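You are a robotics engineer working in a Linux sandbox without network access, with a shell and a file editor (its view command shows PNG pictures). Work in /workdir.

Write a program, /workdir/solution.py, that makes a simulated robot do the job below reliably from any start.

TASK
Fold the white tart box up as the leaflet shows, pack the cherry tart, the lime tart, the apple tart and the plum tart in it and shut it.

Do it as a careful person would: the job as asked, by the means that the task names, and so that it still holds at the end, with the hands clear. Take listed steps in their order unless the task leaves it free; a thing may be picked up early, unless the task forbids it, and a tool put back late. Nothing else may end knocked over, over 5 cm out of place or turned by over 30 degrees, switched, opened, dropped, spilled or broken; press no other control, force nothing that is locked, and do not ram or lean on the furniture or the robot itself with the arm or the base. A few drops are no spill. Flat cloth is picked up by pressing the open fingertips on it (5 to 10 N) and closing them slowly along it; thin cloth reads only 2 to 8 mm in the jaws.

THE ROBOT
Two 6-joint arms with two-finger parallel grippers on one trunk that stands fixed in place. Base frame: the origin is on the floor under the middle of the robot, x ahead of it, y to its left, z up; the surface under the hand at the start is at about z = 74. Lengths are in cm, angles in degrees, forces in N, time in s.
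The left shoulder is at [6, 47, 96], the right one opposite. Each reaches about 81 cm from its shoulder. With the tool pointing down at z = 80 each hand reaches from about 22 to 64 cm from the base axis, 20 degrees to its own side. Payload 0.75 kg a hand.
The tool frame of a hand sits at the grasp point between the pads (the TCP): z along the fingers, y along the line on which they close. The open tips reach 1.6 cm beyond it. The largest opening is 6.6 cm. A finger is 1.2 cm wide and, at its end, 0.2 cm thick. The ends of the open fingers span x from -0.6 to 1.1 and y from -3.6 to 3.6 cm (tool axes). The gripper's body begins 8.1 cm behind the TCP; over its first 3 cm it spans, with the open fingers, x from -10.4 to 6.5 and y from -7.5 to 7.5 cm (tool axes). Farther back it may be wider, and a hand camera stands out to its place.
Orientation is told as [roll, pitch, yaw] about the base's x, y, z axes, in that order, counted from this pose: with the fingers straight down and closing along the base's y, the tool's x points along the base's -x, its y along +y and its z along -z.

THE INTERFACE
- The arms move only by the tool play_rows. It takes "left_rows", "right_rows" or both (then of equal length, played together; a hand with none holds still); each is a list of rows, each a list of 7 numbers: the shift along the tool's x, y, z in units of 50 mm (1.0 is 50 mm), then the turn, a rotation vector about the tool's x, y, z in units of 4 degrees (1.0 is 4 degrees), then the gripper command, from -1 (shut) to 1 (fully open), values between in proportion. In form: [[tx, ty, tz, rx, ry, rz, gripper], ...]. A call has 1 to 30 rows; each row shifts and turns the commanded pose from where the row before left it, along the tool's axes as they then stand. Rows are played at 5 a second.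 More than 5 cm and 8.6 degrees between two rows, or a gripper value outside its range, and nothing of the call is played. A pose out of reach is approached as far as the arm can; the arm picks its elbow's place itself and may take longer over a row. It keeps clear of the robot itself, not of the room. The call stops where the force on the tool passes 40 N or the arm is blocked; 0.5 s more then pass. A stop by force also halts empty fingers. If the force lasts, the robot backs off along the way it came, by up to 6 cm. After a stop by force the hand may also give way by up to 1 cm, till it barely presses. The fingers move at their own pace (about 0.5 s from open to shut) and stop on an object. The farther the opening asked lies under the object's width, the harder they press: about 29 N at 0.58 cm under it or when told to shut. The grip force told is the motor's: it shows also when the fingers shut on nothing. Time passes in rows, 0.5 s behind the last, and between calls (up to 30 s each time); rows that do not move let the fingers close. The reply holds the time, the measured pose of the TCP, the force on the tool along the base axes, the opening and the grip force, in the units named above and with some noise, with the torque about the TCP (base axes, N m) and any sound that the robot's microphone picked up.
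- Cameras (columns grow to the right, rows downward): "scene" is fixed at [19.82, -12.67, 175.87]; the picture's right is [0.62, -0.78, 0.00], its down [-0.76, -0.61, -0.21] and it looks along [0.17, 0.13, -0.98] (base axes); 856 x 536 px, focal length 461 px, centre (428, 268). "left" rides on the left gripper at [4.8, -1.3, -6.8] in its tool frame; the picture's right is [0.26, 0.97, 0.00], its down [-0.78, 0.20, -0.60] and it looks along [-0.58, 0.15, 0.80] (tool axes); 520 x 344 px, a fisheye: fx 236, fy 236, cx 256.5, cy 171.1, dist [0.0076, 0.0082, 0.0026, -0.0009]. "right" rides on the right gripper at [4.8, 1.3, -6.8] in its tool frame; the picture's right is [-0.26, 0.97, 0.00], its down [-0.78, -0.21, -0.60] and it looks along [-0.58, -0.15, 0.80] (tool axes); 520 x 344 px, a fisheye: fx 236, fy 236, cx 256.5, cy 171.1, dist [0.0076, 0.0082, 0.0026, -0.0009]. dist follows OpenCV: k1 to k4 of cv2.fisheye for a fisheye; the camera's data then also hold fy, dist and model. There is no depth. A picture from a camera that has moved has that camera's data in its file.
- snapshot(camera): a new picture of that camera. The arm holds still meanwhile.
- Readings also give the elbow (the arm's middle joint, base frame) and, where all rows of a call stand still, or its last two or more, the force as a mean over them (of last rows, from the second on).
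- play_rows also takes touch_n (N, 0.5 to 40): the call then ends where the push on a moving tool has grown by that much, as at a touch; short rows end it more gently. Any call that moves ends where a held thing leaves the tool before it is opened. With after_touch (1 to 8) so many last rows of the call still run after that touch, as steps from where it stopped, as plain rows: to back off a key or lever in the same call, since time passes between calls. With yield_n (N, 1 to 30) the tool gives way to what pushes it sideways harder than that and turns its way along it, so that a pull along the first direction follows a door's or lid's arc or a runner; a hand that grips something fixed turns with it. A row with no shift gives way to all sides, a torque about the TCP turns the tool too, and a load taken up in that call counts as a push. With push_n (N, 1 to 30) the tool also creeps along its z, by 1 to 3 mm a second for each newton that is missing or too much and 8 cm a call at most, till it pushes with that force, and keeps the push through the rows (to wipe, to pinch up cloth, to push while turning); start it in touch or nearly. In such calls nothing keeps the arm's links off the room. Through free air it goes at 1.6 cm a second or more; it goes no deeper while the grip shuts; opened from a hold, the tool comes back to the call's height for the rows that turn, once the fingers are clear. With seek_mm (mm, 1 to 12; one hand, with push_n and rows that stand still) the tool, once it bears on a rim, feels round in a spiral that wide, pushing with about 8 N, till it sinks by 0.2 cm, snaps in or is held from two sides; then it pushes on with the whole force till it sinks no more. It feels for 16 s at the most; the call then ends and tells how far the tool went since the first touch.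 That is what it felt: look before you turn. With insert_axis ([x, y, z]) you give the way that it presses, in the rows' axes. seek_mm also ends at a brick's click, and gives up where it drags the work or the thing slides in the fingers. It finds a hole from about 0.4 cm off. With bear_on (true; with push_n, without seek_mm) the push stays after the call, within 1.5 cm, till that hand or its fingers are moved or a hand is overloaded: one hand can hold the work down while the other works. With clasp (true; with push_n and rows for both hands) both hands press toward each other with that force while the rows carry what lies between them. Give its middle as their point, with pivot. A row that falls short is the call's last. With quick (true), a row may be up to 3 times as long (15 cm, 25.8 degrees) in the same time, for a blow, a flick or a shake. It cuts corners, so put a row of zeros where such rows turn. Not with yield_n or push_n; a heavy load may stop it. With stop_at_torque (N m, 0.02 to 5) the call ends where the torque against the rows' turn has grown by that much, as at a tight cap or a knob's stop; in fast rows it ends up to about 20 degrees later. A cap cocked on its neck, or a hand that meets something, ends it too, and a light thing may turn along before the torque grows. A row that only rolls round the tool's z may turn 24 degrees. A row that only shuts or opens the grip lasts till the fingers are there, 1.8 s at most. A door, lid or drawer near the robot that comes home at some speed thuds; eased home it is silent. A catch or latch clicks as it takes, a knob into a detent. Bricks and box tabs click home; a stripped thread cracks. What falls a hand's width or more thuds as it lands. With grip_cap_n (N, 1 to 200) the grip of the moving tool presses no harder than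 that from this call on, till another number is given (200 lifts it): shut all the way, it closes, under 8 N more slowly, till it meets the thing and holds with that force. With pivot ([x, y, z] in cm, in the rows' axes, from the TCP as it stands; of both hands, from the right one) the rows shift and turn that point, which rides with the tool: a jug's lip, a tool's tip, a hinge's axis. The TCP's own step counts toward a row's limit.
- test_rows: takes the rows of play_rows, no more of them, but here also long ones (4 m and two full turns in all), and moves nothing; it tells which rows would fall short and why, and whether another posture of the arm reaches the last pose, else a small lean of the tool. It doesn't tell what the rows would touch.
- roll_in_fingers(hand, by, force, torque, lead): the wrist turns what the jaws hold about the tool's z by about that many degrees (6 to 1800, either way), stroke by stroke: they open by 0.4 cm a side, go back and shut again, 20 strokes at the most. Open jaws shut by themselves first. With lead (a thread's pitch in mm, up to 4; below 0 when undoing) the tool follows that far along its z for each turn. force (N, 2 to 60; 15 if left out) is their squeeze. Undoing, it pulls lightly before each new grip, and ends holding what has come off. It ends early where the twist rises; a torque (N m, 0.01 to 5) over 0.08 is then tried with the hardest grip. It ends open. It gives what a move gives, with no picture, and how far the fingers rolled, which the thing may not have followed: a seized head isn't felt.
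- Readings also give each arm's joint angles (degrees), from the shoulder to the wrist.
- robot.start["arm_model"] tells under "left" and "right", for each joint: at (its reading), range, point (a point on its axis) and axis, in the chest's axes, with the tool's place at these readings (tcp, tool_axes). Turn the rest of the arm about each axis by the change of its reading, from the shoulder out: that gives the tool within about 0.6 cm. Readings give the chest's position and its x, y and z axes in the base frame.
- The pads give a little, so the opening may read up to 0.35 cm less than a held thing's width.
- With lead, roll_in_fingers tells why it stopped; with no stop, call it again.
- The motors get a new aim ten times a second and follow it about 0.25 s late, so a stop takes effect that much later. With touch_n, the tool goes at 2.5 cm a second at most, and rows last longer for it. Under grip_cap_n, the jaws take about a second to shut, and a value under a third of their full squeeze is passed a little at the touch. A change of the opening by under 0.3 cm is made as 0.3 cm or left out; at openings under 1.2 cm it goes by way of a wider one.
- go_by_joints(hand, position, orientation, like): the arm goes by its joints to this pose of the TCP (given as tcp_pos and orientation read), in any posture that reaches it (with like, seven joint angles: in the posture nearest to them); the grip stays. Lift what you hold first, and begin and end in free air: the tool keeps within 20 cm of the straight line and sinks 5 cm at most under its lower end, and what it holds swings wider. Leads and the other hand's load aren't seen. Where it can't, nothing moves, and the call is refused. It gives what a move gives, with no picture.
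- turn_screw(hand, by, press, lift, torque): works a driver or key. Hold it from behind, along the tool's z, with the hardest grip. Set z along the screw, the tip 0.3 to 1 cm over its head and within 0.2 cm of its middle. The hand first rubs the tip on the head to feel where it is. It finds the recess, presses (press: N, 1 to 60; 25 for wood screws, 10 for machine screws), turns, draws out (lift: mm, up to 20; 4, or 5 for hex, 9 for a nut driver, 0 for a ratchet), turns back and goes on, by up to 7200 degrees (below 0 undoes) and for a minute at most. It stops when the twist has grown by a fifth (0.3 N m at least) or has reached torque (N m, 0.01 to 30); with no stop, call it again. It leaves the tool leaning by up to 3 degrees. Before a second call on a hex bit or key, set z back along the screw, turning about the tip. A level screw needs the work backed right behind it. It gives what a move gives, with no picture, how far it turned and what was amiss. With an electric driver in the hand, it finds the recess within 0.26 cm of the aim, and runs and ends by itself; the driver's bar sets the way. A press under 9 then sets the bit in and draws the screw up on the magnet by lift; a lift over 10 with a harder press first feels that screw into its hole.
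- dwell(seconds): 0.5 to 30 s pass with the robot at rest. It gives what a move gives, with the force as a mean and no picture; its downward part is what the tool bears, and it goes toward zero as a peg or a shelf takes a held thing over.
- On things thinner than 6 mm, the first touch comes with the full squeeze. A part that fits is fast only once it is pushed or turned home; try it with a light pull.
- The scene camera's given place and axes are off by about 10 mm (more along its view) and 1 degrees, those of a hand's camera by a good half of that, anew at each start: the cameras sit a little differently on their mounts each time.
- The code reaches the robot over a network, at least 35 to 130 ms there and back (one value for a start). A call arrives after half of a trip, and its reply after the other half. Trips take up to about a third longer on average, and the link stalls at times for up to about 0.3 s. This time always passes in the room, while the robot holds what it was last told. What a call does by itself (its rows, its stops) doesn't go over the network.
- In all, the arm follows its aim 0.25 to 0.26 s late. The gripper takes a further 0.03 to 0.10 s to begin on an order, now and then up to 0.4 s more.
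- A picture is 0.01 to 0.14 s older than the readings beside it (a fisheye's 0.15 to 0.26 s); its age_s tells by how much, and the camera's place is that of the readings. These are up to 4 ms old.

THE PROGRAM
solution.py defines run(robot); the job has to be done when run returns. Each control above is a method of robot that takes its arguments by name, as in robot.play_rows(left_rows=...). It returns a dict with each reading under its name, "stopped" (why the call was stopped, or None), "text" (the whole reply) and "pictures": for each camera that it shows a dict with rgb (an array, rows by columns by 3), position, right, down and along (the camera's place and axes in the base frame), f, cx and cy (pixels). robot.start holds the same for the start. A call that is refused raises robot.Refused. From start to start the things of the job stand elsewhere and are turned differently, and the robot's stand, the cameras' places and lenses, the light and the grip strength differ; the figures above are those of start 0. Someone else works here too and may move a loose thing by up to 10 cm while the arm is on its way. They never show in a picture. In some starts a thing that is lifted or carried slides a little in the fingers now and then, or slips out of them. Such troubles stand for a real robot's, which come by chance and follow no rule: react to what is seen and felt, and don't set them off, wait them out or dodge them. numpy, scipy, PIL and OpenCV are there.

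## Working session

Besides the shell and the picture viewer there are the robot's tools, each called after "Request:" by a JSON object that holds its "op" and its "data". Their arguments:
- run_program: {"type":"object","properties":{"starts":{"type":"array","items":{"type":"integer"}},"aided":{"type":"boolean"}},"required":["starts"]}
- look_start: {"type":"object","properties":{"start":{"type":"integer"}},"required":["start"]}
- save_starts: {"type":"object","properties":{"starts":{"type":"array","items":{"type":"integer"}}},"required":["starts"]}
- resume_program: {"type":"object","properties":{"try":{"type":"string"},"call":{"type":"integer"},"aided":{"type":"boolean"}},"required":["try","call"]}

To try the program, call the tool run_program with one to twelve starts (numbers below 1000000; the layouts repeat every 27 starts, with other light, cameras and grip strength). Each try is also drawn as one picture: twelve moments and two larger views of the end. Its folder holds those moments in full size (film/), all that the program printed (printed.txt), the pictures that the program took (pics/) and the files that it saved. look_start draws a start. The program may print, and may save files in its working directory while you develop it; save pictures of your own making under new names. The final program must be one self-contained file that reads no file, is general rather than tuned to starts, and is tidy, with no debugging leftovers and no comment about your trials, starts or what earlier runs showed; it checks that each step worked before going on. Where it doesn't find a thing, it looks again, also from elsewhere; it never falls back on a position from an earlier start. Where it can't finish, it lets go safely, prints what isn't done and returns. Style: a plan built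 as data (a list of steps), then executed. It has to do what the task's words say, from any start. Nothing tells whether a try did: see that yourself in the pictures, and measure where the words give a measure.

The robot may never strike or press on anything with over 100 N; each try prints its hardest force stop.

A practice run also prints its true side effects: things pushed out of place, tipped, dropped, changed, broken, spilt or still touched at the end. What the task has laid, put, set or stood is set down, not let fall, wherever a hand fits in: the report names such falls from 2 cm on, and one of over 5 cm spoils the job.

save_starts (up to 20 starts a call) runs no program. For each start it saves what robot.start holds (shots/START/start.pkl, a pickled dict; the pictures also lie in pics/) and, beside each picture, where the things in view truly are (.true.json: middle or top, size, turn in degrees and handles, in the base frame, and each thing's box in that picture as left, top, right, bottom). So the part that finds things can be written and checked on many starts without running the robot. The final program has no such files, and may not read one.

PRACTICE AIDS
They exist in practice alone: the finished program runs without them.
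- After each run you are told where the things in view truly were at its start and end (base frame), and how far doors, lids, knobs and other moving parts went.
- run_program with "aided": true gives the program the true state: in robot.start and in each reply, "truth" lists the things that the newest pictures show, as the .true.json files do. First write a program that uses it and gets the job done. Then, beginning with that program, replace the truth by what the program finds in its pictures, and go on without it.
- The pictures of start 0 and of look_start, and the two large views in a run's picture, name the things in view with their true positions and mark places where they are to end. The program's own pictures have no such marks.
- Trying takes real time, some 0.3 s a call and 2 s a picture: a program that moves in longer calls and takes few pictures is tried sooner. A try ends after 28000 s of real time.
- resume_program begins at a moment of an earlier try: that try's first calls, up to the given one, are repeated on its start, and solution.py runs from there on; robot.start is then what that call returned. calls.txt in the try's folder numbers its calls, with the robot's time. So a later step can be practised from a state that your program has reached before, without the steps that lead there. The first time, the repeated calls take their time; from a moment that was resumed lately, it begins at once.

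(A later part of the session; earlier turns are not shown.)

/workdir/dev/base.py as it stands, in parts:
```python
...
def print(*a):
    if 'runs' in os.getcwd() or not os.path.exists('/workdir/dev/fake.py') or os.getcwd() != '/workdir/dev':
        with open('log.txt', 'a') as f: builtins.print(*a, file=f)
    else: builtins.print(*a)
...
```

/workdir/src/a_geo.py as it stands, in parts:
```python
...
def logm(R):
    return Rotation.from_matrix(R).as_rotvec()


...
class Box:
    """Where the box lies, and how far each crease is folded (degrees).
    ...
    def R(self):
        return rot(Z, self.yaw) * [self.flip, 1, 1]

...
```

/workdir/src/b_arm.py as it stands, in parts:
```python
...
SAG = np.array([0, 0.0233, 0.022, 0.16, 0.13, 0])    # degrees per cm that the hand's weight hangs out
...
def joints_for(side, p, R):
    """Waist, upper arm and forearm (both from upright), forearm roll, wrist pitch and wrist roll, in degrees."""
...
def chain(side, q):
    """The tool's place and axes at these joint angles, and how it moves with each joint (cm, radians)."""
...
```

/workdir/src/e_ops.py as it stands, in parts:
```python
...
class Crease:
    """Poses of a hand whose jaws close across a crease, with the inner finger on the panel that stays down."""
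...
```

```bash
cd /workdir/src; cat z_dev.py x3.py x9.py x10.py lg.py sn.py util.py fake.py; ls /workdir /workdir/tries 2>/dev/null | tail -30
```

```text
# ================================================================ dev harness
import os, pickle, builtins, time, json
np.set_printoptions(precision=2, suppress=True, linewidth=220)
DRY = os.getcwd().startswith('/workdir/src')
def log(*a):
    if DRY: builtins.print(*a)
    else:
        with open('log.txt', 'a') as f: builtins.print(*a, file=f)
def start_no():
    try: return int(os.getcwd().split('start')[-1])
    except Exception: return int(os.environ.get('START', 0))
NAMES = {'front':'front wall','rim':'wall top','inner':'inner wall','back':'back wall','lid':'lid','flap':'lid flap',
 'side+':'left side','side-':'right side','wing+':'left lid wing','wing-':'right lid wing',
 'front ear+':'left front ear','front ear-':'right front ear','back ear+':'left back ear','back ear-':'right back ear'}
class Spy:
    """logs every call"""
    def __init__(s, robot, n=0):
        s.r = robot; s.start = robot.start; s.n = n; s.Refused = getattr(robot, 'Refused', Exception); s.last = s.moved = robot.start; s.truth = {}; s.frame = None
        s.note(robot.start)
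    def note(s, r):
        s.seen = {t['name']: t for t in r.get('truth') or []}; s.truth.update(s.seen)
    def play_rows(s, **k):
        r = s.r.play_rows(**k); s.n += 1; s.last = s.moved = r
        extra = [l for l in r['text'].split('\n') if not l.startswith(('clock', 'left_', 'right_', 'chest', 'left joints', 'right joints', 'stops so'))]
        if extra: log('   !!', extra)
        return r
    def snapshot(s, camera):
        r = s.r.snapshot(camera=camera); s.n += 1; s.note(r)
        if s.seen:
            b = s.seen.get('white tart box')
            log(f'   [{s.n}] {camera} TRUTH', b and (b['centre'], b['yaw'] % 360 - 180, b['tilt']),
                {k: s.seen['white tart box ' + v]['now'] for k, v in NAMES.items() if abs(s.seen.get('white tart box ' + v, {'now': 0})['now']) > .9})
        if not DRY:
            with open('snaps.pkl', 'ab') as f: pickle.dump((s.n, camera, {k: v for k, v in (s.moved | r).items() if k not in ('text', 'arm_model')}), f)
        return r
    def __getattr__(s, name):
        def call(**k):
            r = getattr(s.r, name)(**k); s.n += 1; s.last = r; return r
        return call
def cheat(job):
    T = job.robot.truth
    job.box = job.box.but({k: T['white tart box ' + v]['now'] for k, v in NAMES.items() if 'white tart box ' + v in T})
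_go = Arms.go
def spy_go(self, poses, step=3.5, turn=7.0, rest=0, **options):
    spy = self.robot
    ways = {h: self[h].route(poses[h], step, turn) if h in poses else [(*self[h].want, self[h].width, 0, 0)] for h in SHOULDER}
    n = max(map(len, ways.values()))
    g = min((hand_gap(*(w[min(i, len(w) - 1)][:3] for w in ways.values())), i) for i in range(n))
    if g[0] < 2.3: log('   !!GAP', spy.n + 1, np.round(g, 1))
    for h in poses:
        e = min((ease(h, *w[:2]), i) for i, w in enumerate(ways[h]))
        if e[0] < 0: log('   !!EASE', spy.n + 1, h, np.round(e, 1), joints_for(h, *ways[h][e[1]][:2]))
        f = min((lambda P, r: (P[6:, 2] - r[6:]).min() - 74)(*hand_spheres(*w[:3])) for w in ways[h])
        if f < .5: log('   !!FLOOR', spy.n + 1, h, round(f, 1))
    ok = None
    try: _go(self, poses, step, turn, rest, **options)
    except Stopped as e: ok = e
    box = spy.frame() if spy.frame else Box(0, 0, 0); B, c = box.R, box.point(0, 0)
    for h in poses:
        a = self[h]; tip = poses[h][-1].tip; p, R = a.true_pose(); w = poses[h][-1]
        f = lambda p, R: B.T @ (p + R @ tip - c)
        log(f"[{spy.n}] t={spy.last['clock']:.0f} {h[0]} want {f(w.p, w.R)} off {f(p, R) - f(w.p, w.R)} r {(B.T @ np.degrees(logm(R @ w.R.T))).round(1)} F {(B.T @ a.force).round(0)} T {(B.T @ a.torque)} w {a.opening} gf {spy.last[h + '_finger_force']}")
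    if ok: raise ok
Arms.go = spy_go
class Pick(pickle.Pickler):
    def persistent_id(self, obj): return obj.__name__ if isinstance(obj, type) and obj.__module__ == __name__ else None
class Unpick(pickle.Unpickler):
    def persistent_load(self, name): return globals()[name]
def dev_run(robot, plan, resume=None, stop=None):
    """resume=(folder, step): go on from the state saved before that step"""
    first = 0
    if resume:
        first = resume[1]; n, job = Unpick(open(f'/workdir/runs/{resume[0]}/state{first}.pkl', 'rb')).load()
        spy = Spy(robot, n); job.robot = job.arms.robot = spy; job.arms.__dict__.setdefault('clicks', 0)
        for a in job.arms.arm.values(): a.__dict__.setdefault('trim', np.zeros(3)); a.__dict__.setdefault('told', a.want)
        for k, v in dict(tarts={}, packed=[], elbow_room=None, bench=None).items(): job.__dict__.setdefault(k, v)
    else:
        spy = Spy(robot); job = Job(spy)
    spy.frame = lambda: job.box or Box(0, 0, 0)
    def save(k):
        job.robot = job.arms.robot = None
        with open('/tmp/state.pkl' if DRY else f'state{k}.pkl', 'wb') as f: Pick(f).dump((spy.n, job))
        job.robot = job.arms.robot = spy
    for k, (step, *args) in list(enumerate(plan))[first:stop]:
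        save(k); log(f'STEP {k} after call {spy.n} t={spy.last["clock"]:.0f}', step.__name__, args)
        try: attempt(job, step, *args)
        except Failed as e: log('FAILED', e); builtins.print('FAILED', e); return
    save(k + 1); log(f'STEP {k + 1} after call {spy.n} t={spy.last["clock"]:.0f}')
def park(job, end): job.park(job.hand(end))
def peek(job): cheat(job); job.survey(); job.view('scene')
def wait(job): job.robot.dwell(seconds=10); job.view('scene')
PLAN = [(find_box,), (scout,), (make_room,), (drag_box,), (crease_panel, 'inner', 22, 90, 1, 0), (drag_box,), (crease_panel, 'side+', 80, 147, 1, 6.3), (drag_box,), (crease_panel, 'side-', 80, 147, 1, 5),
        (drag_box,), (fold_ears, 1), (fold_ears, -1), (roll_front,), (review,), *((pack, name) for name in TARTS), (review,),
        (crease_panel, 'flap', 45, 100, -1, 0), (crease_panel, 'wing+', 86, 160, -1, -21), (crease_panel, 'wing-', 86, 160, -1, -21), (review,), (shut_lid,), (wait,)]
_attempt = attempt
def attempt(job, step, *a): (step(job, *a) if step in (roll_front, shut_lid) else _attempt(job, step, *a))
def run(robot): dev_run(robot, PLAN)
def roll_front(job):
    side, other = job.hand(1), job.hand(-1)
    U = 3.0
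    def finger(which, v, z, lean, width, push=(0, 0, 0), u=0, **more):
        return Stance(job.box, 90 + 90 * job.near, -90, lean).at(u, v, z, width, (0, which, 0), push, **more)
    def lifting(radius, angle, along=0.0, inward=0.0, u=0):
        push = 0, -along * sin(angle) - inward * cos(angle), along * cos(angle) - inward * sin(angle)
        return finger(1, 8.15 + radius * cos(angle), 0.15 + radius * sin(angle), 42, WIDE, push, u)
    def rolling(v, z, lean, push, outside=8.45):
        return finger(-1, v, z, lean, (outside - v) / cos(lean), push, U)
    job.travel(**{side: finger(1, 18, 7, 42, WIDE)})
    job.arms.go({side: [finger(1, 16.5, 1, 42, WIDE), lifting(7, 3.5), lifting(6, 4), lifting(5.85, 4, 0, 5)]
                 + [lifting(5.85, angle, 4, 5) for angle in range(12, 70, 8)]}, step=1.2)
    job.arms.go({side: [lifting(5.9, 52, 2, 3), lifting(6, 36), lifting(7.2, 22), lifting(7, 8, u=U), lifting(5, 13, u=U)]}, step=1.2)
    job.arms.go({side: [lifting(4.2, angle, 4, u=U) for angle in (25, 40, 55, 70, 80)]}, step=1.2)
    job.view(other)
    job.arms.go({side: [rolling(4.1, 7.0, 35, (0, 0, 0), 8.7), rolling(3.9, 5.4, 22, (0, 0, -1), 8.6), rolling(4.4, 3.6, 10, (0, 1, -4))]}, step=1, grip_cap_n=200)
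    job.arms.go({side: [rolling(5.2, 2.5, 3, (0, 1, -5)), rolling(6, 2, 0, (0, 0, -5))]}, step=0.7)
    job.view(other)
    for k in range(3):
        job.arms.go({side: [finger(-1, 7.3, 1.3, 0, 1.0, (0, 0, -6), U, command=0, rows=8)]})
        job.view(other)
        if job.arms[side].opening < 1.1: break
        w = job.arms[side].opening + 0.6
        job.arms.go({side: [finger(-1, 8.3 - w, 2, 0, w, (0, 0, 0), U, rows=3)]})
    job.arms.go({side: [finger(-1, 7.3, 1.5, 0, 1.0, (0, 0, -2), U, command=0, rows=3)]})
def top(job):
    side, other = job.hand(1), job.hand(-1)
    U = 3.0
    def finger(which, v, z, lean, width, push=(0, 0, 0), u=U, **more):
        return Stance(job.box, 90 + 90 * job.near, -90, lean).at(u, v, z, width, (0, which, 0), push, **more)
    s = Stance(job.box, 90, 40, 35)
    def at(z, down=0, **k): return s.at(-5.5, 7.75, z, 0.0, push=-down * Z, **k)
    here = Pose(*job.arms[other].want, (0, 0, 0))
    job.arms.go({other: [raised(here, 82), s.at(-5, -5, 9, 0), s.at(-6.5, 3, 9, 0), at(8)]}, rest=2)
    job.view(other)
    job.arms.go({side: [finger(-1, 7.3, 1.5, 0, 1.0, (0, 0, -2), command=0.9, rows=4)]})
    job.view(other)
    for V in (3, 10, 17, 24, 30):
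        job.arms.go({other: [at(5.6, V, rows=3)]}, step=1, rest=2)
        job.view(other)
    job.arms.go({side: [finger(-1, 7.3, 1.5, 0, 1.0, (0, 0, -2), command=0, rows=4)]})
    job.view(other)
    job.arms.go({side: [finger(-1, 6.5, 1.5, 0, 2.6, rows=3)]})
    job.view(other)
    job.arms.go({other: [at(8)]}, rest=2)
    job.view(other)
PLAN = [None] * 10 + [(roll_front,), (top,)]
PLAN = [p or (park, 1) for p in PLAN]
def attempt(job, step, *a): step(job, *a)
def run(robot): dev_run(robot, PLAN, resume=('048_start19', 11))
def wait(job):
    for k in range(2): job.robot.dwell(seconds=10); job.view('scene')
PLAN = [(park, 1)] * 12 + [(peek,), (crease_panel, 'flap', 48, 100, -1, 0), (crease_panel, 'wing+', 88, 160, -1, -21), (crease_panel, 'wing-', 88, 160, -1, -21), (peek,), (shut_lid,), (wait,)]
_attempt = attempt
def attempt(job, step, *a): (step(job, *a) if step in (roll_front, shut_lid) else _attempt(job, step, *a))
def run(robot): dev_run(robot, PLAN, resume=('055_start19', 15))
# lg.py RUN from to [moves] : short log
import sys,re,glob
L=open(sorted(glob.glob(f'/workdir/runs/{sys.argv[1]}*'))[-1]+'/log.txt').read().split('\n'); a,b=int(sys.argv[2]),int(sys.argv[3]); mv=len(sys.argv)>4
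step=-1; last=None; T={}
for l in L:
    if l.startswith('STEP'): step=int(l.split()[1])
    if not a<=step<=b: continue
    if l.startswith('[') and not mv: continue
    if 'TRUTH' in l:
        h,t=l.split('TRUTH'); i=t.index('{'); d={k:v for k,v in eval(t[i:]).items() if abs(v)>2 or abs(T.get(k,0))>2}; ch={k:v for k,v in d.items() if abs(v-T.get(k,0))>0.9}; T.update(ch)
        if not ch and t[:i]==last: continue
        last=t[:i]; l=h+t[:i]+str(ch)
    if 'SEE' in l:
        i,j=l.index('{'),l.index('}')+1; d=eval(l[i:j]); l=l[:i]+str({k:d.get(k,0) for k in set(d)|set(T) if abs(d.get(k,0)-T.get(k,0))>3})+l[j:]
    l=re.sub(r' T \[.*?\]','',l); l=re.sub(r' +',' ',l).replace('want ','').replace("'",'').replace('[ ','[').replace(' ]',']').replace('. ',' ').replace('.]',']')
    print(l[:170])
# sn.py RUN cols width n n n ... : montage of the snapshots with these call numbers
import sys
from util import *
runs=sys.argv[1].split(','); ims=[]; lab=[]
for run in runs:
    S={n:(c,r) for n,c,r in snaps(run)}
    for n in map(int,sys.argv[4:]):
        if n in S: c,r=S[n]; ims.append(r['pictures'][c]['rgb']); lab.append(f'{run[-2:]}:{n} {c}')
montage(ims,int(sys.argv[2]),int(sys.argv[3]),labels=lab)
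import json, pickle, glob, os, time
import numpy as np
from PIL import Image
np.set_printoptions(precision=2, suppress=True, linewidth=200)
NAMES = {'front':'front wall','rim':'wall top','inner':'inner wall','back':'back wall','lid':'lid','flap':'lid flap',
 'side+':'left side','side-':'right side','wing+':'left lid wing','wing-':'right lid wing',
 'front ear+':'left front ear','front ear-':'right front ear','back ear+':'left back ear','back ear-':'right back ear'}
def shot_truth(i):
    T={}
    for c in ['scene','left','right']:
        for t in json.load(open(f'/workdir/shots/{i}/pics/000_{c}.true.json'))['things']: T[t['name']]=t
    return T
def shot(i): return pickle.load(open(f'/workdir/shots/{i}/start.pkl','rb'))
def load_pic(path):
    p=json.load(open(path+'.json')); p['rgb']=np.array(Image.open(path+'.png').convert('RGB')); return p
def montage(ims, cols, w, out='/tmp/m.png', labels=None):
    from PIL import ImageDraw
    ims=[Image.fromarray(i) if isinstance(i,np.ndarray) else i for i in ims]
    ims=[i.resize((w,int(i.height*w/i.width)),Image.LANCZOS) for i in ims]
    h=max(i.height for i in ims); M=Image.new('RGB',(cols*w,-(-len(ims)//cols)*h))
    for k,i in enumerate(ims):
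        if labels: ImageDraw.Draw(i).text((3,3),str(labels[k]),fill=(0,255,255))
        M.paste(i,((k%cols)*w,(k//cols)*h))
    M.save(out); print(M.size)
def overlay(view, box, scale=2):
    import cv2
    im=cv2.resize(view.rgb,None,fx=scale,fy=scale,interpolation=cv2.INTER_CUBIC).copy()
    P,px,n,o=view.outline(box)
    if len(P):
        off,cl=view.find_edges(px,n,4)
        for p,c,d in zip(px,cl,off): cv2.circle(im,tuple(int(v) for v in ((p+.5)*scale-.5).round()),1,(0,200,0) if c and abs(d-view.own[6])<1.2 else (255,0,0),-1)
    return im
def snaps(run):
    run=sorted(glob.glob(f'/workdir/runs/{run}*'))[-1]; out=[]
    with open(run+'/snaps.pkl','rb') as f:
        while True:
            try: out.append(pickle.load(f))
            except EOFError: return out
def true_flat(T):
    """x,y,yaw from the parts' centres of a flat blank"""
    c=np.array(T['white tart box']['centre'][:2]); A=[];B=[]
    for n,uv in (('lid flap',(0,-30.7)),('lid',(0,-20.9)),('inner wall',(0,16.45)),('wall top',(0,13.6)),('front wall',(0,10.72)),('back wall',(0,-10.72)),('left side',(10.72,0)),('right side',(-10.72,0)),('',(0,0))):
        t=T.get(('white tart box '+n).strip())
        if t: A.append(uv); B.append(t['centre'][:2])
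    A=np.array(A,float);B=np.array(B); a=A-A.mean(0); b=B-B.mean(0)
    th=np.arctan2((a[:,0]*b[:,1]-a[:,1]*b[:,0]).sum(),(a*b).sum()); R=np.array([[np.cos(th),-np.sin(th)],[np.sin(th),np.cos(th)]])
    return (*(B.mean(0)-R@A.mean(0)),np.degrees(th))
class _Un(pickle.Unpickler):
    def persistent_load(self, name): return self.G[name]
def load_state(run,k,G):
    u=_Un(open(sorted(glob.glob(f'/workdir/runs/{run}*'))[-1]+f'/state{k}.pkl','rb')); u.G=G; return u.load()[1]
def truth_folds(r,old=None):
    T={t['name']:t for t in r.get('truth') or []}
    return (old or {})|{k:T['white tart box '+v]['now'] for k,v in NAMES.items() if 'white tart box '+v in T}
class Replay:
    """a robot that serves recorded snapshots"""
    def __init__(s,job,S): s.job,s.S=job,list(S); job.robot=s
    def snapshot(s,camera):
        n,c,r=s.S.pop(0); assert c==camera,(n,c,camera)
        for a in s.job.arms.arm.values(): a.read(r)
        return r
import sys, os, pickle, json, numpy as np
N=int(sys.argv[1]) if len(sys.argv)>1 else 0; os.environ['START']=str(N)
sys.path.insert(0,'/workdir')
import runpy, types
S=types.SimpleNamespace(**runpy.run_path('/workdir/solution.py'))
from scipy.spatial.transform import Rotation as Rot
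from util import *
class Fake:
    Refused=RuntimeError
    def __init__(s):
        s.start=shot(N%27); s.start['truth']=list(shot_truth(N%27).values()); s.cur=dict(s.start); s.cur['text']='clock'; s.rows=0
    def play_rows(s,**k):
        for h in('left','right'):
            p,R=np.array(s.cur[h+'_tcp_pos']),Rot.from_euler('xyz',s.cur[h+'_orientation'],degrees=True).as_matrix()@S.TOOL_DOWN
            for r in k.get(h+'_rows',[]):
                assert np.linalg.norm(r[:3])<=1.0 and np.linalg.norm(r[3:6])*4<=8.6
                p=p+R@np.array(r[:3])*5; R=R@Rot.from_rotvec(np.radians(np.array(r[3:6])*4)).as_matrix(); s.cur[h+'_width']=round((r[6]+1)*3.3,2)
            s.cap=k.get('grip_cap_n',getattr(s,'cap',200))
            if s.cap==S.GENTLE: s.cur[h+'_width']=max(s.cur[h+'_width'],5.2)
            s.cur[h+'_tcp_pos'],s.cur[h+'_orientation']=p,Rot.from_matrix(R@S.TOOL_DOWN).as_euler('xyz',degrees=True)
        s.cur['clock']+=.6+.2*max(len(k.get(h+'_rows',[])) for h in('left','right'))
        return dict(s.cur)
    def go_by_joints(s,hand,position,orientation,like):
        s.cur[hand+'_tcp_pos'],s.cur[hand+'_orientation']=position,orientation; s.cur['clock']+=2; return dict(s.cur)
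    def dwell(s,seconds): return dict(s.cur)
    def snapshot(s,camera): return dict(s.cur)
FOLD={}
def look(job,cameras,scans=()):
    for folds in scans:
        if len(folds[0])>1: job.box=job.box.but(folds[next(FOLD.setdefault(str(folds[0]),iter([-1]*50)))]); continue
        for n in folds[0]:
            if 'ear' in n and len(scans)==3 and 'side' in str(scans[0][0]): continue
            job.box=job.box.but({n:next(FOLD.setdefault(n,iter([0]+([28] if n=='inner' else [28,52] if n=='flap' else [28,53] if 'ear' not in n else [])+[90 if n not in('inner','flap') else 52]*50)))})
    return 1
if not os.environ.get('REAL_LOOK'): S.Job.look=look
G=S.scout.__globals__; G['locate_tart']=lambda view,name,near: np.array(near)
_scout=G['scout']; _like=S.Ground.likeness
S.Ground.likeness=lambda g,looks,name: np.float32(g.off(np.array(shot_truth(N%27)[name+' tart']['centre']))<.5)
S.Job.view=lambda job,c: S.View(shot(N%27)['pictures'][c],S.Stand())
_fit=G['fit']
def fit(box,*a,**k): return S.Box(*true_flat(shot_truth(N%27))),1
G['fit']=fit; G['search']=lambda box,*a: box
F=Fake(); S.run(F); print('!! sim time',F.cur['clock'])
/workdir:
dev
pics
runs
shots
solution.py
src
start0
```

```bash
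cd /workdir/src; python3 lg.py 057_start16 4 7 1 | head -150
```

```text
STEP 4 after call 34 t=46 crease_panel [inner, 22, 90, 1, 0]
[35] t=48 r [-13.68 -33.37 21.6] off [-0.09 -0.09 0.07] r [0.1 -0.2 0.1] F [4 3 -1] w 6.6 gf 0.0
[36] t=52 l [-0.45 19.2 12.1] off [0.06 -0.02 -0.03] r [0.2 -0.1 -0.1] F [4 -4 -1] w 6.6 gf 0.0
 [37] left ([40.2, 2.6, 74.2], 1.0, 0) {}
[38] t=54 l [-0.45 8.2 12.1] off [-0.04 -0.03 0.13] r [-0.1 -0.1 -0.1] F [-5 6 0] w 6.6 gf 0.0
 SEE [40.15 2.46 1.01] {} 0.64
 stroke 1 0 44
[41] t=57 l [-0 13.69 0.27] off [-0.27 0.21 -0.01] r [0.4 0.3 -0.2] F [-1 1 19] w 6.59 gf 0.0
[42] t=60 l [-0 12.9 0.3] off [-0.2 0.17 0.03] r [-0.4 1 1.3] F [-6 12 21] w 5.22 gf 7.9
[43] t=63 l [-0 12.9 8] off [0.07 0.03 -0.07] r [0.3 -0 0.2] F [5 -7 -2] w 6.6 gf 0.0
[44] t=64 l [-0.45 19.2 12.1] off [0.04 0.07 -0.04] r [0.1 -0.3 0.1] F [5 -4 -1] w 6.6 gf 0.2
 [45] left ([40.3, 2.3, 74.2], 0.0, 0) {inner: 15.7}
[46] t=66 l [-0.45 8.2 12.1] off [-0.1 -0.1 0.14] r [-0 0 -0.1] F [-5 6 -0] w 6.6 gf 0.1
 SEE [40.26 2.15 0.81] {} 0.63
 stroke 1 0 44
[49] t=69 l [0 13.49 0.26] off [-0.13 0.28 0.01] r [0.6 0.2 -0.1] F [-1 -1 20] w 6.58 gf 0.0
[50] t=73 l [0 12.7 0.3] off [-0.09 0.29 0.01] r [-0.2 0.9 1.4] F [-2 7 20] w 4.62 gf 8.2
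[51] t=76 l [0 12.7 8] off [0.12 0.03 -0.06] r [0.4 -0.2 0.1] F [6 -5 -1] w 6.6 gf 0.0
[52] t=77 l [-0.45 19.2 12.1] off [0.09 0.07 -0.03] r [0.2 -0.3 0.2] F [5 -3 -1] w 6.6 gf 0.0
 [53] left ([40.4, 2.1, 74.2], 0.0, 0) {inner: 33.2}
[54] t=79 l [-0.45 8.2 12.1] off [-0.08 -0.06 0.12] r [0.1 0 -0.1] F [-5 6 1] w 6.6 gf 0.1
 SEE [40.37 1.97 0.98] {inner: 36.3} 0.62
STEP 5 after call 56 t=79 drag_box []
STEP 6 after call 56 t=79 crease_panel [side+, 80, 147, 1, 6.3]
[57] t=83 l [-3.55 5.85 12.1] off [0.14 -0 0.13] r [-0.3 -0 0.1] F [-2 5 1] w 6.6 gf 0.1
[59] t=84 l [2.45 5.85 12.1] off [0.09 0.12 0.2] r [-0 -0.2 0.3] F [-7 6 -0] w 6.6 gf 0.1
 SEE [40.32 1.99 0.83] {} 0.67
 stroke -1 0 44
 !!EASE 62 left [-1 7] [-40.48 82.87 14.95 -1.53 83.92 48.88]
[62] t=87 l [8.09 6.3 0.27] off [0.04 0.32 0.05] r [-0.2 -0.3 0.2] F [7 -7 18] w 6.6 gf 0.0
 !!EASE 63 left [-0.8 0] [-40.52 82.55 15.59 -1.53 83.59 48.85]
 !! [stopped in row 13 (left hand): the held thing left the tool; the commanded pose is now the measured one]
[63] t=92 l [7.3 6.3 0.3] off [-0.09 0.33 -0.09] r [-1.1 0.7 1.4] F [0 -2 3] w 4.94 gf 0.0
[64] t=94 l [7.3 6.3 8] off [0.4 -0.25 1.32] r [-0.9 -1.3 -0] F [-8 8 -0] w 6.6 gf 0.1
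[65] t=96 l [-3.55 5.85 12.1] off [0.18 -0.29 0.94] r [-1 -0.7 -0.2] F [6 -7 -2] w 6.6 gf 0.0
 [66] left ([40.2, 1.8, 74.2], 4.0, 0) {side+: 19.4}
[67] t=98 l [2.45 5.85 12.1] off [0.3 -0.08 1.29] r [-1.1 -0.9 0.1] F [-7 7 -0] w 6.6 gf 0.0
 SEE [40.07 1.72 3.95] {} 0.65
 stroke -1 0 44
[70] t=100 l [7.85 6.3 0.26] off [0.14 0.17 0.08] r [0 -0.1 -0] F [3 -3 11] w 6.56 gf 0.0
[71] t=104 l [7.06 6.3 0.3] off [-0.13 0.25 -0.09] r [-1.7 1.8 2.2] F [6 -3 7] w 4.53 gf 0.1
[72] t=106 l [7.06 6.3 8] off [0.37 -0.23 1.4] r [-1.1 -0.9 -0.1] F [-7 7 1] w 6.6 gf 0.1
[73] t=108 l [-3.55 5.85 12.1] off [0.25 -0.34 0.88] r [-1 -0.5 -0.1] F [6 -7 -1] w 6.6 gf 0.1
 [74] left ([39.2, 1.4, 74.1], 6.0, 0) {side+: 27.2}
[75] t=110 l [2.45 5.85 12.1] off [0.4 -0.09 1.19] r [-1.3 -0.7 0.1] F [-6 7 0] w 6.6 gf 0.1
 SEE [39.07 1.28 6.54] {} 0.69
 stroke -1 0 44
[78] t=113 l [7.55 6.3 0.27] off [0.11 0.14 0.02] r [-0 0 -0.2] F [5 -6 12] w 6.6 gf 0.0
[79] t=116 l [6.76 6.3 0.3] off [-0.23 0.24 -0.08] r [-1.2 1.8 2.1] F [5 -1 12] w 4.1 gf 0.6
[80] t=119 l [6.76 6.3 8] off [0.4 -0.23 1.26] r [-1.4 -0.9 -0.1] F [-6 7 0] w 6.57 gf 0.0
[81] t=120 l [-3.55 5.85 12.1] off [0.24 -0.3 0.97] r [-1.1 -0.7 -0.2] F [4 -8 -1] w 6.57 gf 0.1
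 [82] left ([38.0, 0.9, 74.2], 9.0, 0) {side+: 33.3}
[83] t=122 l [2.45 5.85 12.1] off [0.52 -0.04 1.31] r [-1.1 -0.5 0.1] F [-5 8 -1] w 6.57 gf 0.1
 SEE [37.87 0.76 9.25] {inner: 36.3} 0.7
 stroke -1 0 44
[86] t=125 l [7.27 6.3 0.25] off [0.4 0.28 0.1] r [0.2 -0.3 -0] F [2 -4 12] w 6.52 gf 0.1
[87] t=128 l [6.48 6.3 0.3] off [-0.05 0.25 0.13] r [-1.5 1.6 2.1] F [4 -1 11] w 3.74 gf 6.9
[88] t=132 l [6.48 6.3 0.3] off [-0.35 0.1 -0.03] r [-1.3 1.7 1.6] F [5 -4 19] w 0.7 gf 0.1
 [89] right ([36.8, 0.2, 74.1], 11.0, 0) {side+: 124.3}
[90] t=136 l [6.48 6.3 8] off [0.51 -0.2 1.26] r [-1.3 -0.9 -0.2] F [-5 8 0] w 6.6 gf 0.0
[91] t=138 l [-3.55 5.85 12.1] off [0.2 -0.27 0.89] r [-1.1 -0.7 -0.1] F [3 -9 -2] w 6.6 gf 0.1
 [92] left ([36.7, 0.0, 74.2], 11.0, 0) {side+: 68.0}
[93] t=140 l [2.45 5.85 12.1] off [0.45 -0.11 1.29] r [-1.1 -0.4 0.2] F [-5 8 -0] w 6.6 gf 0.0
 SEE [36.63 -0.07 10.9] {inner: 36.3} 0.73
 stroke -1 0 44
[96] t=143 l [4.98 6.3 0.28] off [0.16 0.31 0.01] r [0.1 0.1 -0.2] F [-1 0 9] w 6.6 gf 0.0
[97] t=146 l [4.18 6.3 0.3] off [-0.08 0.21 0.03] r [-1 1.3 1.6] F [3 -1 12] w 2.33 gf 4.9
[98] t=150 l [4.18 6.3 0.3] off [-0.08 0.36 0.02] r [-0.9 1.2 1.8] F [4 1 20] w 1.69 gf 1.8
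 [99] right ([35.7, -0.5, 74.1], 13.0, 0) {side+: 138.2, front ear+: -8.3, back ear+: -8.3}
[100] t=154 l [4.18 6.3 8] off [0.41 -0.18 0.68] r [-0.8 -0.6 0] F [-2 5 -2] w 6.6 gf 0.1
[101] t=156 l [13.45 5.85 12.1] off [0.63 -0.05 1.46] r [-1.4 -0.8 0.4] F [-5 7 -0] w 6.6 gf 0.1
 [102] left ([35.3, -1.0, 74.2], 14.0, 0) {side+: 79.0}
[103] t=157 l [2.45 5.85 12.1] off [0.08 -0.37 0.9] r [-0.9 -0.3 -0] F [5 -9 -2] w 6.6 gf 0.0
 SEE [35.27 -1.23 14.03] {inner: 36.3, back ear+: 1.8, front ear+: 0} 0.69
 stroke -1 0 44
[106] t=160 l [4.06 6.3 0.27] off [0.36 0.32 0] r [0.2 -0.2 0] F [-1 5 8] w 6.59 gf 0.0
[107] t=164 l [3.27 6.3 0.3] off [0.05 0.21 -0.07] r [-0.9 1.7 1.9] F [4 -3 10] w 2.81 gf 2.5
 !! [stopped in row 8 (left hand): the held thing left the tool; the commanded pose is now the measured one]
[109] t=169 l [3.27 6.3 0.3] off [0.12 0.29 0.01] r [-1.1 1.7 2.3] F [5 2 20] w 2.33 gf 0.5
 [110] right ([34.8, -1.4, 74.1], 15.0, 0) {inner: 32.3, side+: 143.6, front ear+: -21.1, back ear+: -21.1}
[111] t=172 l [3.27 6.3 8] off [0.18 -0.28 0.77] r [-1.3 -0.2 -0] F [-1 0 -4] w 6.56 gf 0.1
[112] t=174 l [13.45 5.85 12.1] off [0.47 -0.12 1.12] r [-1.7 -0.2 0.7] F [-5 9 -1] w 6.56 gf 0.1
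 [113] left ([34.4, -1.7, 74.2], 15.0, 0) {side+: 83.3, front ear+: -6.6, back ear+: -6.7}
[114] t=176 l [2.45 5.85 12.1] off [-0.25 -0.43 0.84] r [-1.3 0.1 -0.1] F [4 -10 -1] w 6.56 gf 0.0
 SEE [34.38 -1.94 15.71] {inner: 36.2} 0.66
STEP 7 after call 116 t=176 drag_box []
[117] t=179 l [-3 11 2] off [-0.16 -0.57 0.91] r [-1.2 0.1 0.2] F [1 -0 2] w 2.96 gf 0.0
[117] t=179 r [-3 -19 2] off [-0.17 -0.04 -0.28] r [-0.1 0.2 0.4] F [1 -1 2] w 3.0 gf 0.1
[118] t=186 l [7.39 14.34 11] off [0.14 -0.21 0.66] r [-1.4 0.1 0.2] F [-0 1 -4] w 2.96 gf 0.0
[118] t=186 r [-1.29 -14.38 11] off [-0.15 -0 -0.2] r [-0.4 0.3 0.1] F [1 -0 -3] w 3.0 gf 0.0
 [119] left ([37.5, 2.9, 74.2], 8.0, 0) {}
 SEE [39.66 2.95 3.43] {inner: 36.0} 0.32
[121] t=188 l [-3 11 2] off [0.13 -0.56 0.86] r [-1.4 -0.1 -0] F [1 -0 3] w 2.96 gf 0.0
[121] t=188 r [-3 -19 2] off [-0.2 -0.08 -0.09] r [-0.2 0.1 0.6] F [0 1 2] w 3.0 gf 0.0
[122] t=194 l [-1.96 10.67 11] off [0.16 -0.33 0.7] r [-1.4 -0.1 -0.1] F [-0 1 -3] w 2.96 gf 0.0
[122] t=194 r [-3.88 -19.27 11] off [-0.15 -0.01 -0.14] r [-0.3 0.2 0] F [1 -1 -3] w 3.0 gf 0.1
 [123] left ([37.1, 2.5, 74.2], 7.0, 0) {}
 SEE [39.35 2.69 1.62] {inner: 35.7} 0.32
```

```bash
cd /workdir/src; ls /workdir/runs | tail -60 | tr '\n' ' '; ls /workdir/runs/057_start16; ls /workdir/start0 /workdir/start0/pics
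```

```text
023_start67 024_start10 024_start19 024_start26 024_start3 025_start10 025_start13 025_start26 026_start10 026_start13 026_start26 027_start16 027_start19 027_start9 028_start100 028_start19 028_start46 028_start73 029_start100 029_start16 029_start19 030_start16 030_start19 031_start0 032_start0 032_start16 032_start9 033_start16 033_start19 034_start16 034_start19 035_start16 035_start19 036_start19 037_start19 038_start19 039_start19 040_start19 041_start19 042_start19 043_start19 044_start19 045_start16 045_start19 046_start16 046_start9 047_start19 048_start19 049_start19 050_start19 051_start19 052_start19 053_start19 054_start19 055_start19 056_start19 057_start0 057_start15 057_start16 057_start21 calls.txt
film
film.png
log.txt
pics
printed.txt
room26.png
snaps.pkl
solution.py
state0.pkl
state1.pkl
state2.pkl
state3.pkl
state4.pkl
state5.pkl
state6.pkl
state7.pkl
state8.pkl
/workdir/start0:
pics

/workdir/start0/pics:
000_left.json
000_left.png
000_right.json
000_right.png
000_scene.json
000_scene.png
```

```bash
cd /workdir/src; cat > t21.py <<'E'
import runpy,sys
sys.path.insert(0,'.')
from g_pack import *
np.set_printoptions(precision=2,suppress=True)
for box,u in ((Box(40.3,2,0.8),7.3),(Box(35.3,-1.2,14),3.3)):
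    c=Crease(box,'side+',6.3,-1)
    pose=c.pose(8.15-u,0.3,44,5)
    q=joints_for('left',pose.p,pose.R); p,R,J=chain('left',q); lev=J.T
    sag=SAG*(lev@np.r_[-Z,np.cross(17*R[:,2],Z)])
    p2,R2,_=chain('left',q-sag)
    print(q, p2-p, np.degrees(logm(R2@R.T)))
E
python3 t21.py; grep -c "left the tool" /workdir/runs/05*/log.txt; grep -h -A3 "left the tool" /workdir/runs/057_start{0,21}/log.txt | cut -c1-200 | head -40
```

```text
[-54.16  58.99  73.35  65.17  38.81 -15.04] [ 0.43 -0.53  1.45] [-1.22 -1.12 -0.09]
[-67.84  59.14  73.02  55.82  56.23 -28.03] [ 0.3  -0.59  1.28] [-1.35 -0.82 -0.08]
/workdir/runs/050_start19/log.txt:0
/workdir/runs/051_start19/log.txt:0
/workdir/runs/052_start19/log.txt:0
/workdir/runs/053_start19/log.txt:0
/workdir/runs/054_start19/log.txt:0
/workdir/runs/055_start19/log.txt:0
/workdir/runs/056_start19/log.txt:0
/workdir/runs/057_start0/log.txt:3
/workdir/runs/057_start15/log.txt:0
/workdir/runs/057_start16/log.txt:2
/workdir/runs/057_start21/log.txt:0
   !! ['stopped in row 9 (left hand): the held thing left the tool; the commanded pose is now the measured one']
[136] t=198 l want [6.28 6.3  0.3 ] off [0.36 0.23 0.09] r [-1.3  1.1  2.2] F [ 7. -3. 20.] T [ 0.24 -0.41 -0.12] w 1.01 gf 4.2
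   [137] right TRUTH ([36.8, 2.2, 74.1], 14.0, 0) {'inner': 27.5, 'side+': 135.4, 'front ear+': -2.0, 'back ear+': -2.0}
[138] t=202 l want [6.28 6.3  8.  ] off [ 0.2  -0.25  0.45] r [-1.2 -0.2  0.1] F [-1.  1. -2.] T [-0.03 -0.01 -0.01] w 6.55 gf 0.0
--
   !! ['stopped in row 12 (left hand): the held thing left the tool; the commanded pose is now the measured one']
[147] t=216 l want [3.6 6.3 0.3] off [-0.2   0.1   0.08] r [-1.3  1.7  1.8] F [ 5. -4. 19.] T [ 0.13 -0.46 -0.01] w 2.11 gf 1.9
   [148] right TRUTH ([35.0, 1.3, 74.1], 16.0, 0) {'inner': 27.5, 'side+': 137.7, 'front ear+': -6.0, 'back ear+': -6.0}
[149] t=219 l want [3.6 6.3 8. ] off [ 0.04 -0.44  0.81] r [-1.2  0.  -0.1] F [-0. -1. -2.] T [-0.05 -0.06  0.05] w 6.55 gf 0.2
--
   !! ['stopped in row 7 (left hand): the held thing left the tool; the commanded pose is now the measured one']
[158] t=233 l want [3.26 6.3  0.3 ] off [-0.27  0.09  0.11] r [-1.4  1.7  1.9] F [ 5. -4. 22.] T [ 0.29 -0.53  0.08] w 2.38 gf 2.6
   [159] right TRUTH ([34.3, 0.7, 74.1], 17.0, 0) {'inner': 27.5, 'side+': 145.9, 'front ear+': -26.4, 'back ear+': -26.4}
[160] t=236 l want [3.26 6.3  8.  ] off [ 0.19 -0.33  0.64] r [-1.4 -0.1 -0.2] F [ 0. -0. -3.] T [-0.03 -0.04  0.  ] w 6.59 gf 0.0
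```

```bash
cd /workdir/src; python3 lg.py 057_start0 2 8 1 | head -120
```

```text
STEP 2 after call 26 t=26 make_room []
 ASIDE lime [50.5 -33.5] 0.7
[27] t=28 l [-19.49 20.4 21.6] off [-0.01 0.04 0.15] r [-0.1 -0.3 -0.1] F [3 -3 1] w 6.59 gf 0.0
[28] t=30 r [-16.57 -41.52 9.2] off [-0.14 0.05 -0.01] r [-0.1 -0 0.3] F [4 3 -2] w 6.59 gf 0.1
 [29] right ([47.6, 12.5, 74.1], 4.0, 0) {}
 TART lime right lean 0 looks 34 64 merit 0.67 [34 -30.75] [33.63 -30.75] -> [50.5 -33.5]
[30] t=32 r [-17.24 -41.67 3.5] off [-0.11 -0.06 -0] r [-0 0.1 -0] F [1 -0 2] w 6.59 gf 0.0
[32] t=33 r [-17.24 -41.67 1.3] off [-0.25 -0.16 -0.09] r [-0.3 0.4 -0] F [-0 -2 2] w 6.59 gf 0.0
[33] t=37 r [-17.24 -41.67 1.3] off [-0.28 0.03 -0.22] r [-0.1 0.3 -0.5] F [1 1 2] w 4.37 gf 4.0
 RETRY the lime tart is not in the jaws
[34] t=40 l [-19.49 20.4 25.6] off [0.12 0.09 0.11] r [-0.2 -0.4 0.3] F [-0 -1 -3] w 6.59 gf 0.0
[36] t=44 r [-16.94 -41.5 13] off [-0 0.02 -0.03] r [-0.2 0 -0.2] F [1 1 -2] w 5.58 gf 0.1
 ASIDE lime [50.5 -33.5] 0.7
[38] t=46 l [-19.49 20.4 21.6] off [0.16 0.03 0.12] r [0.2 -0.1 0.3] F [0 0 3] w 6.59 gf 0.0
[39] t=48 r [-16.91 -41.58 9.2] off [-0.04 0.07 -0.07] r [-0.1 0.2 0.3] F [0 0 2] w 6.59 gf 0.0
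 TART lime right lean 0 looks 19 64 merit 0.67 [33.63 -30.75] [33.6 -30.77] -> [50.5 -33.5]
[41] t=49 r [-17.27 -41.69 3.5] off [-0.12 -0.02 -0.12] r [-0.1 0.3 0.2] F [0 1 3] w 6.59 gf 0.2
[42] t=50 r [-17.27 -41.69 3.5] off [-0.01 0.05 -0.03] r [-0.2 0.5 0] F [-4 -0 1] w 6.59 gf 0.0
[44] t=52 r [-17.27 -41.69 1.3] off [-0.05 0.07 -0.03] r [0.1 0.3 -0.1] F [1 1 3] w 6.59 gf 0.0
[45] t=55 r [-17.27 -41.69 1.3] off [-0.18 -0.05 -0.14] r [-0.3 0.4 -0.3] F [-1 0 1] w 4.72 gf 1.9
[46] t=58 r [-0.61 -45.6 3.7] off [0.14 0 0.24] r [0 -0 -0.2] F [-7 -1 1] w 4.68 gf 1.6
[47] t=59 r [-0.61 -45.6 3.7] off [0.16 0 0.24] r [-0 -0.1 -0.2] F [-7 -0 0] w 4.68 gf 1.8
[48] t=60 r [-0.61 -45.6 3.7] off [-0.04 -0.1 -0.1] r [-0.2 -0.1 0.1] F [1 -0 2] w 4.68 gf 1.6
[49] t=62 r [-0.61 -45.6 1.2] off [-0.19 -0.06 -0.04] r [-0.1 0.5 0.3] F [-1 0 1] w 4.68 gf 2.9
[50] t=63 r [-0.61 -45.6 1.3] off [-0.33 -0.11 -0.17] r [-0.1 0.6 0.3] F [-1 0 -1] w 6.2 gf 0.1
[51] t=66 r [-0.61 -45.6 10.3] off [0.17 -0.14 -0.08] r [-0.3 -0.1 -0.1] F [3 -0 -4] w 6.59 gf 0.1
 SET lime [50.5 -33.5] [50.63 -33.62]
STEP 3 after call 52 t=66 drag_box []
[53] t=69 l [-3 11 2] off [-0 0.16 0.1] r [0.2 0.3 -0.3] F [-1 0 2] w 3.0 gf 0.1
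[53] t=69 r [-3 -19 2] off [-0.13 0.12 0.23] r [-0.1 -0.2 0.6] F [-0 0 2] w 3.0 gf 0.0
[54] t=75 l [-11.83 1.66 11] off [-0 0.15 -0.13] r [0.3 0.1 0.3] F [1 1 -4] w 3.0 gf 0.0
[54] t=75 r [-14.09 -28.26 11] off [0.06 0.14 -0.1] r [-0.1 -0 -0.3] F [0 -0 -4] w 3.0 gf 0.0
 [55] left ([40.3, 3.3, 74.2], 1.0, 0) {}
 SEE [40.62 2.8 0.82] {} 0.83
[57] t=77 l [-3 11 2] off [0.1 0.1 0.08] r [0.1 -0 -0.4] F [-1 -0 3] w 3.0 gf 0.1
[57] t=77 r [-3 -19 2] off [-0.15 -0.16 -0] r [-0 -0.1 0.3] F [1 1 2] w 3.0 gf 0.0
[58] t=83 l [-4.03 10.74 11] off [0.06 -0.23 0.04] r [0.1 -0.2 0.1] F [1 -0 -2] w 3.0 gf 0.1
[58] t=83 r [-4.49 -19.26 11] off [0.11 0.04 -0.15] r [-0.1 0.1 -0.3] F [1 1 -3] w 3.0 gf 0.2
 [59] left ([39.2, 3.0, 74.2], 1.0, 0) {}
 SEE [39.44 2.48 0.69] {} 0.82
STEP 4 after call 60 t=83 crease_panel [inner, 22, 90, 1, 0]
[61] t=85 r [-12.85 -33.33 21.6] off [0.07 0.04 0.02] r [-0 -0.3 0.1] F [4 3 0] w 6.59 gf 0.0
[62] t=89 l [-0.45 19.2 12.1] off [0.04 -0.04 0.06] r [0.1 -0.3 -0.2] F [5 -5 -1] w 6.59 gf 0.0
[64] t=90 l [-0.45 8.2 12.1] off [0.11 -0.15 0.22] r [-0 -0.2 -0.1] F [-4 5 -0] w 6.59 gf 0.2
 SEE [39.43 2.35 0.76] {} 0.81
 stroke 1 0 44
[67] t=93 l [-0 13.69 0.27] off [-0.26 0.24 -0.04] r [0.2 0.3 -0] F [-0 -1 20] w 6.59 gf 0.2
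[68] t=96 l [-0 12.9 0.3] off [-0.1 0.14 -0.04] r [-0.5 1 1.4] F [-5 11 18] w 4.99 gf 6.2
[69] t=99 l [-0 12.9 8] off [0.09 -0.02 0.01] r [0.4 -0.1 -0.1] F [5 -5 -2] w 6.59 gf 0.0
[70] t=100 l [-0.45 19.2 12.1] off [0.01 0.12 0.25] r [0.2 -0.2 0.2] F [5 -4 -2] w 6.59 gf 0.1
 [71] left ([39.0, 2.4, 74.2], -1.0, 0) {inner: 15.1}
[72] t=102 l [-0.45 8.2 12.1] off [-0.15 -0.13 0.12] r [-0 -0.3 -0] F [-3 5 1] w 6.59 gf 0.0
 SEE [39.21 1.82 -0.81] {} 0.78
 stroke 1 0 44
[75] t=104 l [-0 13.52 0.26] off [-0.37 0.4 -0.04] r [0.5 0.3 0] F [-4 2 21] w 6.59 gf 0.1
[76] t=108 l [-0 12.73 0.3] off [-0.19 0.22 -0.05] r [-0.2 1 1.5] F [-7 12 21] w 4.6 gf 5.8
[77] t=110 l [-0 12.73 8] off [-0.05 0.11 -0.06] r [0.4 0.1 0.1] F [5 -4 -2] w 6.55 gf 0.0
[78] t=112 l [-0.45 19.2 12.1] off [-0.07 -0.09 0.04] r [0 -0.2 0] F [5 -5 -2] w 6.55 gf 0.0
 [79] left ([39.2, 1.8, 74.2], -1.0, 0) {inner: 28.0}
[80] t=113 l [-0.45 8.2 12.1] off [-0.14 -0.22 0.03] r [-0.2 -0.2 0] F [-5 5 1] w 6.55 gf 0.1
 SEE [39.45 1.23 -0.93] {} 0.78
STEP 5 after call 82 t=113 drag_box []
[83] t=118 l [-3 11 2] off [-0.05 0.03 0.04] r [-0.1 -0 0.3] F [1 -1 2] w 3.04 gf 0.1
[83] t=118 r [-3 -19 2] off [-0.09 0.07 -0.25] r [-0.2 0.2 0.2] F [-0 -0 3] w 3.0 gf 0.0
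[84] t=124 l [-3.16 12.3 11] off [0.11 0.04 0.16] r [0.2 -0.1 0.5] F [-0 -0 -3] w 3.04 gf 0.0
[84] t=124 r [-2.64 -17.69 11] off [-0.03 0.04 0.03] r [-0 0.1 0.4] F [0 0 -4] w 3.0 gf 0.0
 [85] left ([39.3, 3.3, 74.2], 1.0, 0) {}
 SEE [39.62 2.83 0.21] {} 0.82
STEP 6 after call 86 t=124 crease_panel [side+, 80, 147, 1, 6.3]
[87] t=126 r [-12.75 -33.78 21.6] off [0.15 -0.42 -0] r [0.2 -0.1 -0.2] F [4 3 0] w 6.59 gf 0.1
[88] t=127 l [-3.55 5.85 12.1] off [-0.02 0 0.32] r [-0.2 -0.3 0.2] F [-4 5 1] w 6.55 gf 0.0
[90] t=129 l [2.45 5.85 12.1] off [0.2 0.13 0.35] r [-0.2 -0.3 0.4] F [-6 6 0] w 6.55 gf 0.2
 SEE [39.58 2.77 0.23] {} 0.76
 stroke -1 0 44
[93] t=131 l [8.09 6.3 0.27] off [0 0.14 -0.03] r [0.4 0.3 -0] F [1 -3 19] w 6.47 gf 0.1
[94] t=134 l [7.3 6.3 0.3] off [-0.34 0.16 -0.06] r [-1 1.5 1.7] F [7 -4 9] w 5.03 gf 0.1
[95] t=137 l [7.3 6.3 8] off [0.2 0.21 0.24] r [0 -0.5 0] F [-7 6 1] w 6.55 gf 0.0
[96] t=139 l [-3.55 5.85 12.1] off [-0.07 0.12 0.23] r [0.3 0.2 0.1] F [4 -4 -2] w 6.55 gf 0.1
 [97] left ([38.9, 3.2, 74.2], 3.0, 0) {}
[98] t=140 l [2.45 5.85 12.1] off [0.26 0.17 0.26] r [-0.2 -0.1 0.5] F [-5 6 -1] w 6.55 gf 0.1
 SEE [39.1 2.67 2.31] {} 0.76
 stroke -1 0 44
[101] t=143 l [8.09 6.3 0.26] off [0.09 0.32 -0] r [0.6 0.1 0] F [2 -2 17] w 6.47 gf 0.1
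[102] t=146 l [7.3 6.3 0.3] off [-0.11 0.28 -0.07] r [-0.8 1 1.7] F [5 -1 14] w 5.07 gf 0.1
[103] t=149 l [7.3 6.3 8] off [0.26 0.01 0.25] r [0.2 -0.6 0.1] F [-7 6 1] w 6.59 gf 0.1
[104] t=151 l [-3.55 5.85 12.1] off [-0.24 -0.06 -0.03] r [0.3 0.2 -0.2] F [5 -6 -1] w 6.59 gf 0.1
 [105] left ([38.4, 3.0, 74.2], 5.0, 0) {side+: 5.7}
[106] t=152 l [2.45 5.85 12.1] off [0.1 0.06 0.26] r [-0.1 -0 0.4] F [-5 6 -0] w 6.59 gf 0.0
 SEE [38.6 2.44 5.16] {} 0.77
 stroke -1 0 44
[109] t=155 l [8.08 6.3 0.27] off [-0.22 0.33 -0.06] r [0.5 0.4 -0.1] F [2 -2 18] w 6.59 gf 0.0
[110] t=159 l [7.29 6.3 0.3] off [-0.06 0.33 -0.05] r [-0.8 0.9 1.7] F [5 0 16] w 4.76 gf 0.0
[111] t=161 l [7.29 6.3 8] off [0.18 -0.05 0.24] r [0.1 -0.4 0] F [-6 6 0] w 6.59 gf 0.0
[112] t=163 l [-3.55 5.85 12.1] off [0.07 -0 -0.27] r [0.4 0.3 -0] F [3 -6 -3] w 6.59 gf 0.1
 [113] left ([37.9, 2.6, 74.2], 9.0, 0) {side+: 22.0}
[114] t=164 l [2.45 5.85 12.1] off [0.34 0.03 0.34] r [-0.2 -0.1 0.2] F [-5 6 0] w 6.59 gf 0.0
 SEE [38.11 2.09 8.91] {} 0.76
 stroke -1 0 44
[117] t=167 l [7.77 6.3 0.25] off [0.16 0.25 0.03] r [0.3 -0.3 0.1] F [1 -2 18] w 6.51 gf 0.1
[118] t=170 l [6.98 6.3 0.3] off [0.09 0.43 -0.08] r [-0.6 1 1.9] F [4 -2 18] w 4.45 gf 0.1
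[119] t=173 l [6.98 6.3 8] off [0.25 -0.05 0.31] r [-0 -0.5 0.2] F [-4 6 1] w 6.59 gf 0.0
[120] t=174 l [13.45 5.85 12.1] off [0.34 -0.03 0.43] r [-0.2 -0.3 0.2] F [-6 6 0] w 6.59 gf 0.0
 [121] left ([37.2, 2.3, 74.1], 12.0, 0) {side+: 28.6}
[122] t=176 l [2.45 5.85 12.1] off [-0.18 -0.2 -0.09] r [0.2 0.1 -0.2] F [5 -7 -2] w 6.59 gf 0.0
 SEE [37.38 1.84 11.86] {} 0.82
 stroke -1 0 44
[125] t=179 l [7.52 6.3 0.28] off [-0.15 0.28 -0.02] r [0.4 0.3 -0] F [1 -3 17] w 6.59 gf 0.0
[126] t=182 l [6.73 6.3 0.3] off [0.13 0.16 -0.08] r [-1.1 1.5 2] F [7 -5 15] w 4.02 gf 0.1
[127] t=185 l [6.73 6.3 8] off [0.29 -0.04 0.13] r [0.1 -0.2 0.3] F [-4 6 0] w 6.59 gf 0.0
[128] t=186 l [13.45 5.85 12.1] off [0.48 0.01 0.31] r [-0.2 -0.2 0.4] F [-6 8 -0] w 6.59 gf 0.1
 [129] left ([36.6, 2.2, 74.2], 14.0, 0) {side+: 38.3}
[130] t=188 l [2.45 5.85 12.1] off [-0.36 -0.23 0.08] r [0.4 0.4 -0.1] F [5 -8 -1] w 6.59 gf 0.0
 SEE [36.82 1.63 13.48] {} 0.81
 stroke -1 0 44
[133] t=190 l [7.07 6.3 0.27] off [0.03 0.27 -0.02] r [0.7 0.2 -0] F [1 -3 18] w 6.55 gf 0.0
[134] t=193 l [6.28 6.3 0.3] off [-0.04 0.13 -0.07] r [-0.8 1.7 1.9] F [4 -4 17] w 3.04 gf 0.2
 !! [stopped in row 9 (left hand): the held thing left the tool; the commanded pose is now the measured one]
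[136] t=198 l [6.28 6.3 0.3] off [0.36 0.23 0.09] r [-1.3 1.1 2.2] F [7 -3 20] w 1.01 gf 4.2
 [137] right ([36.8, 2.2, 74.1], 14.0, 0) {side+: 135.4}
[138] t=202 l [6.28 6.3 8] off [0.2 -0.25 0.45] r [-1.2 -0.2 0.1] F [-1 1 -2] w 6.55 gf 0.0
```

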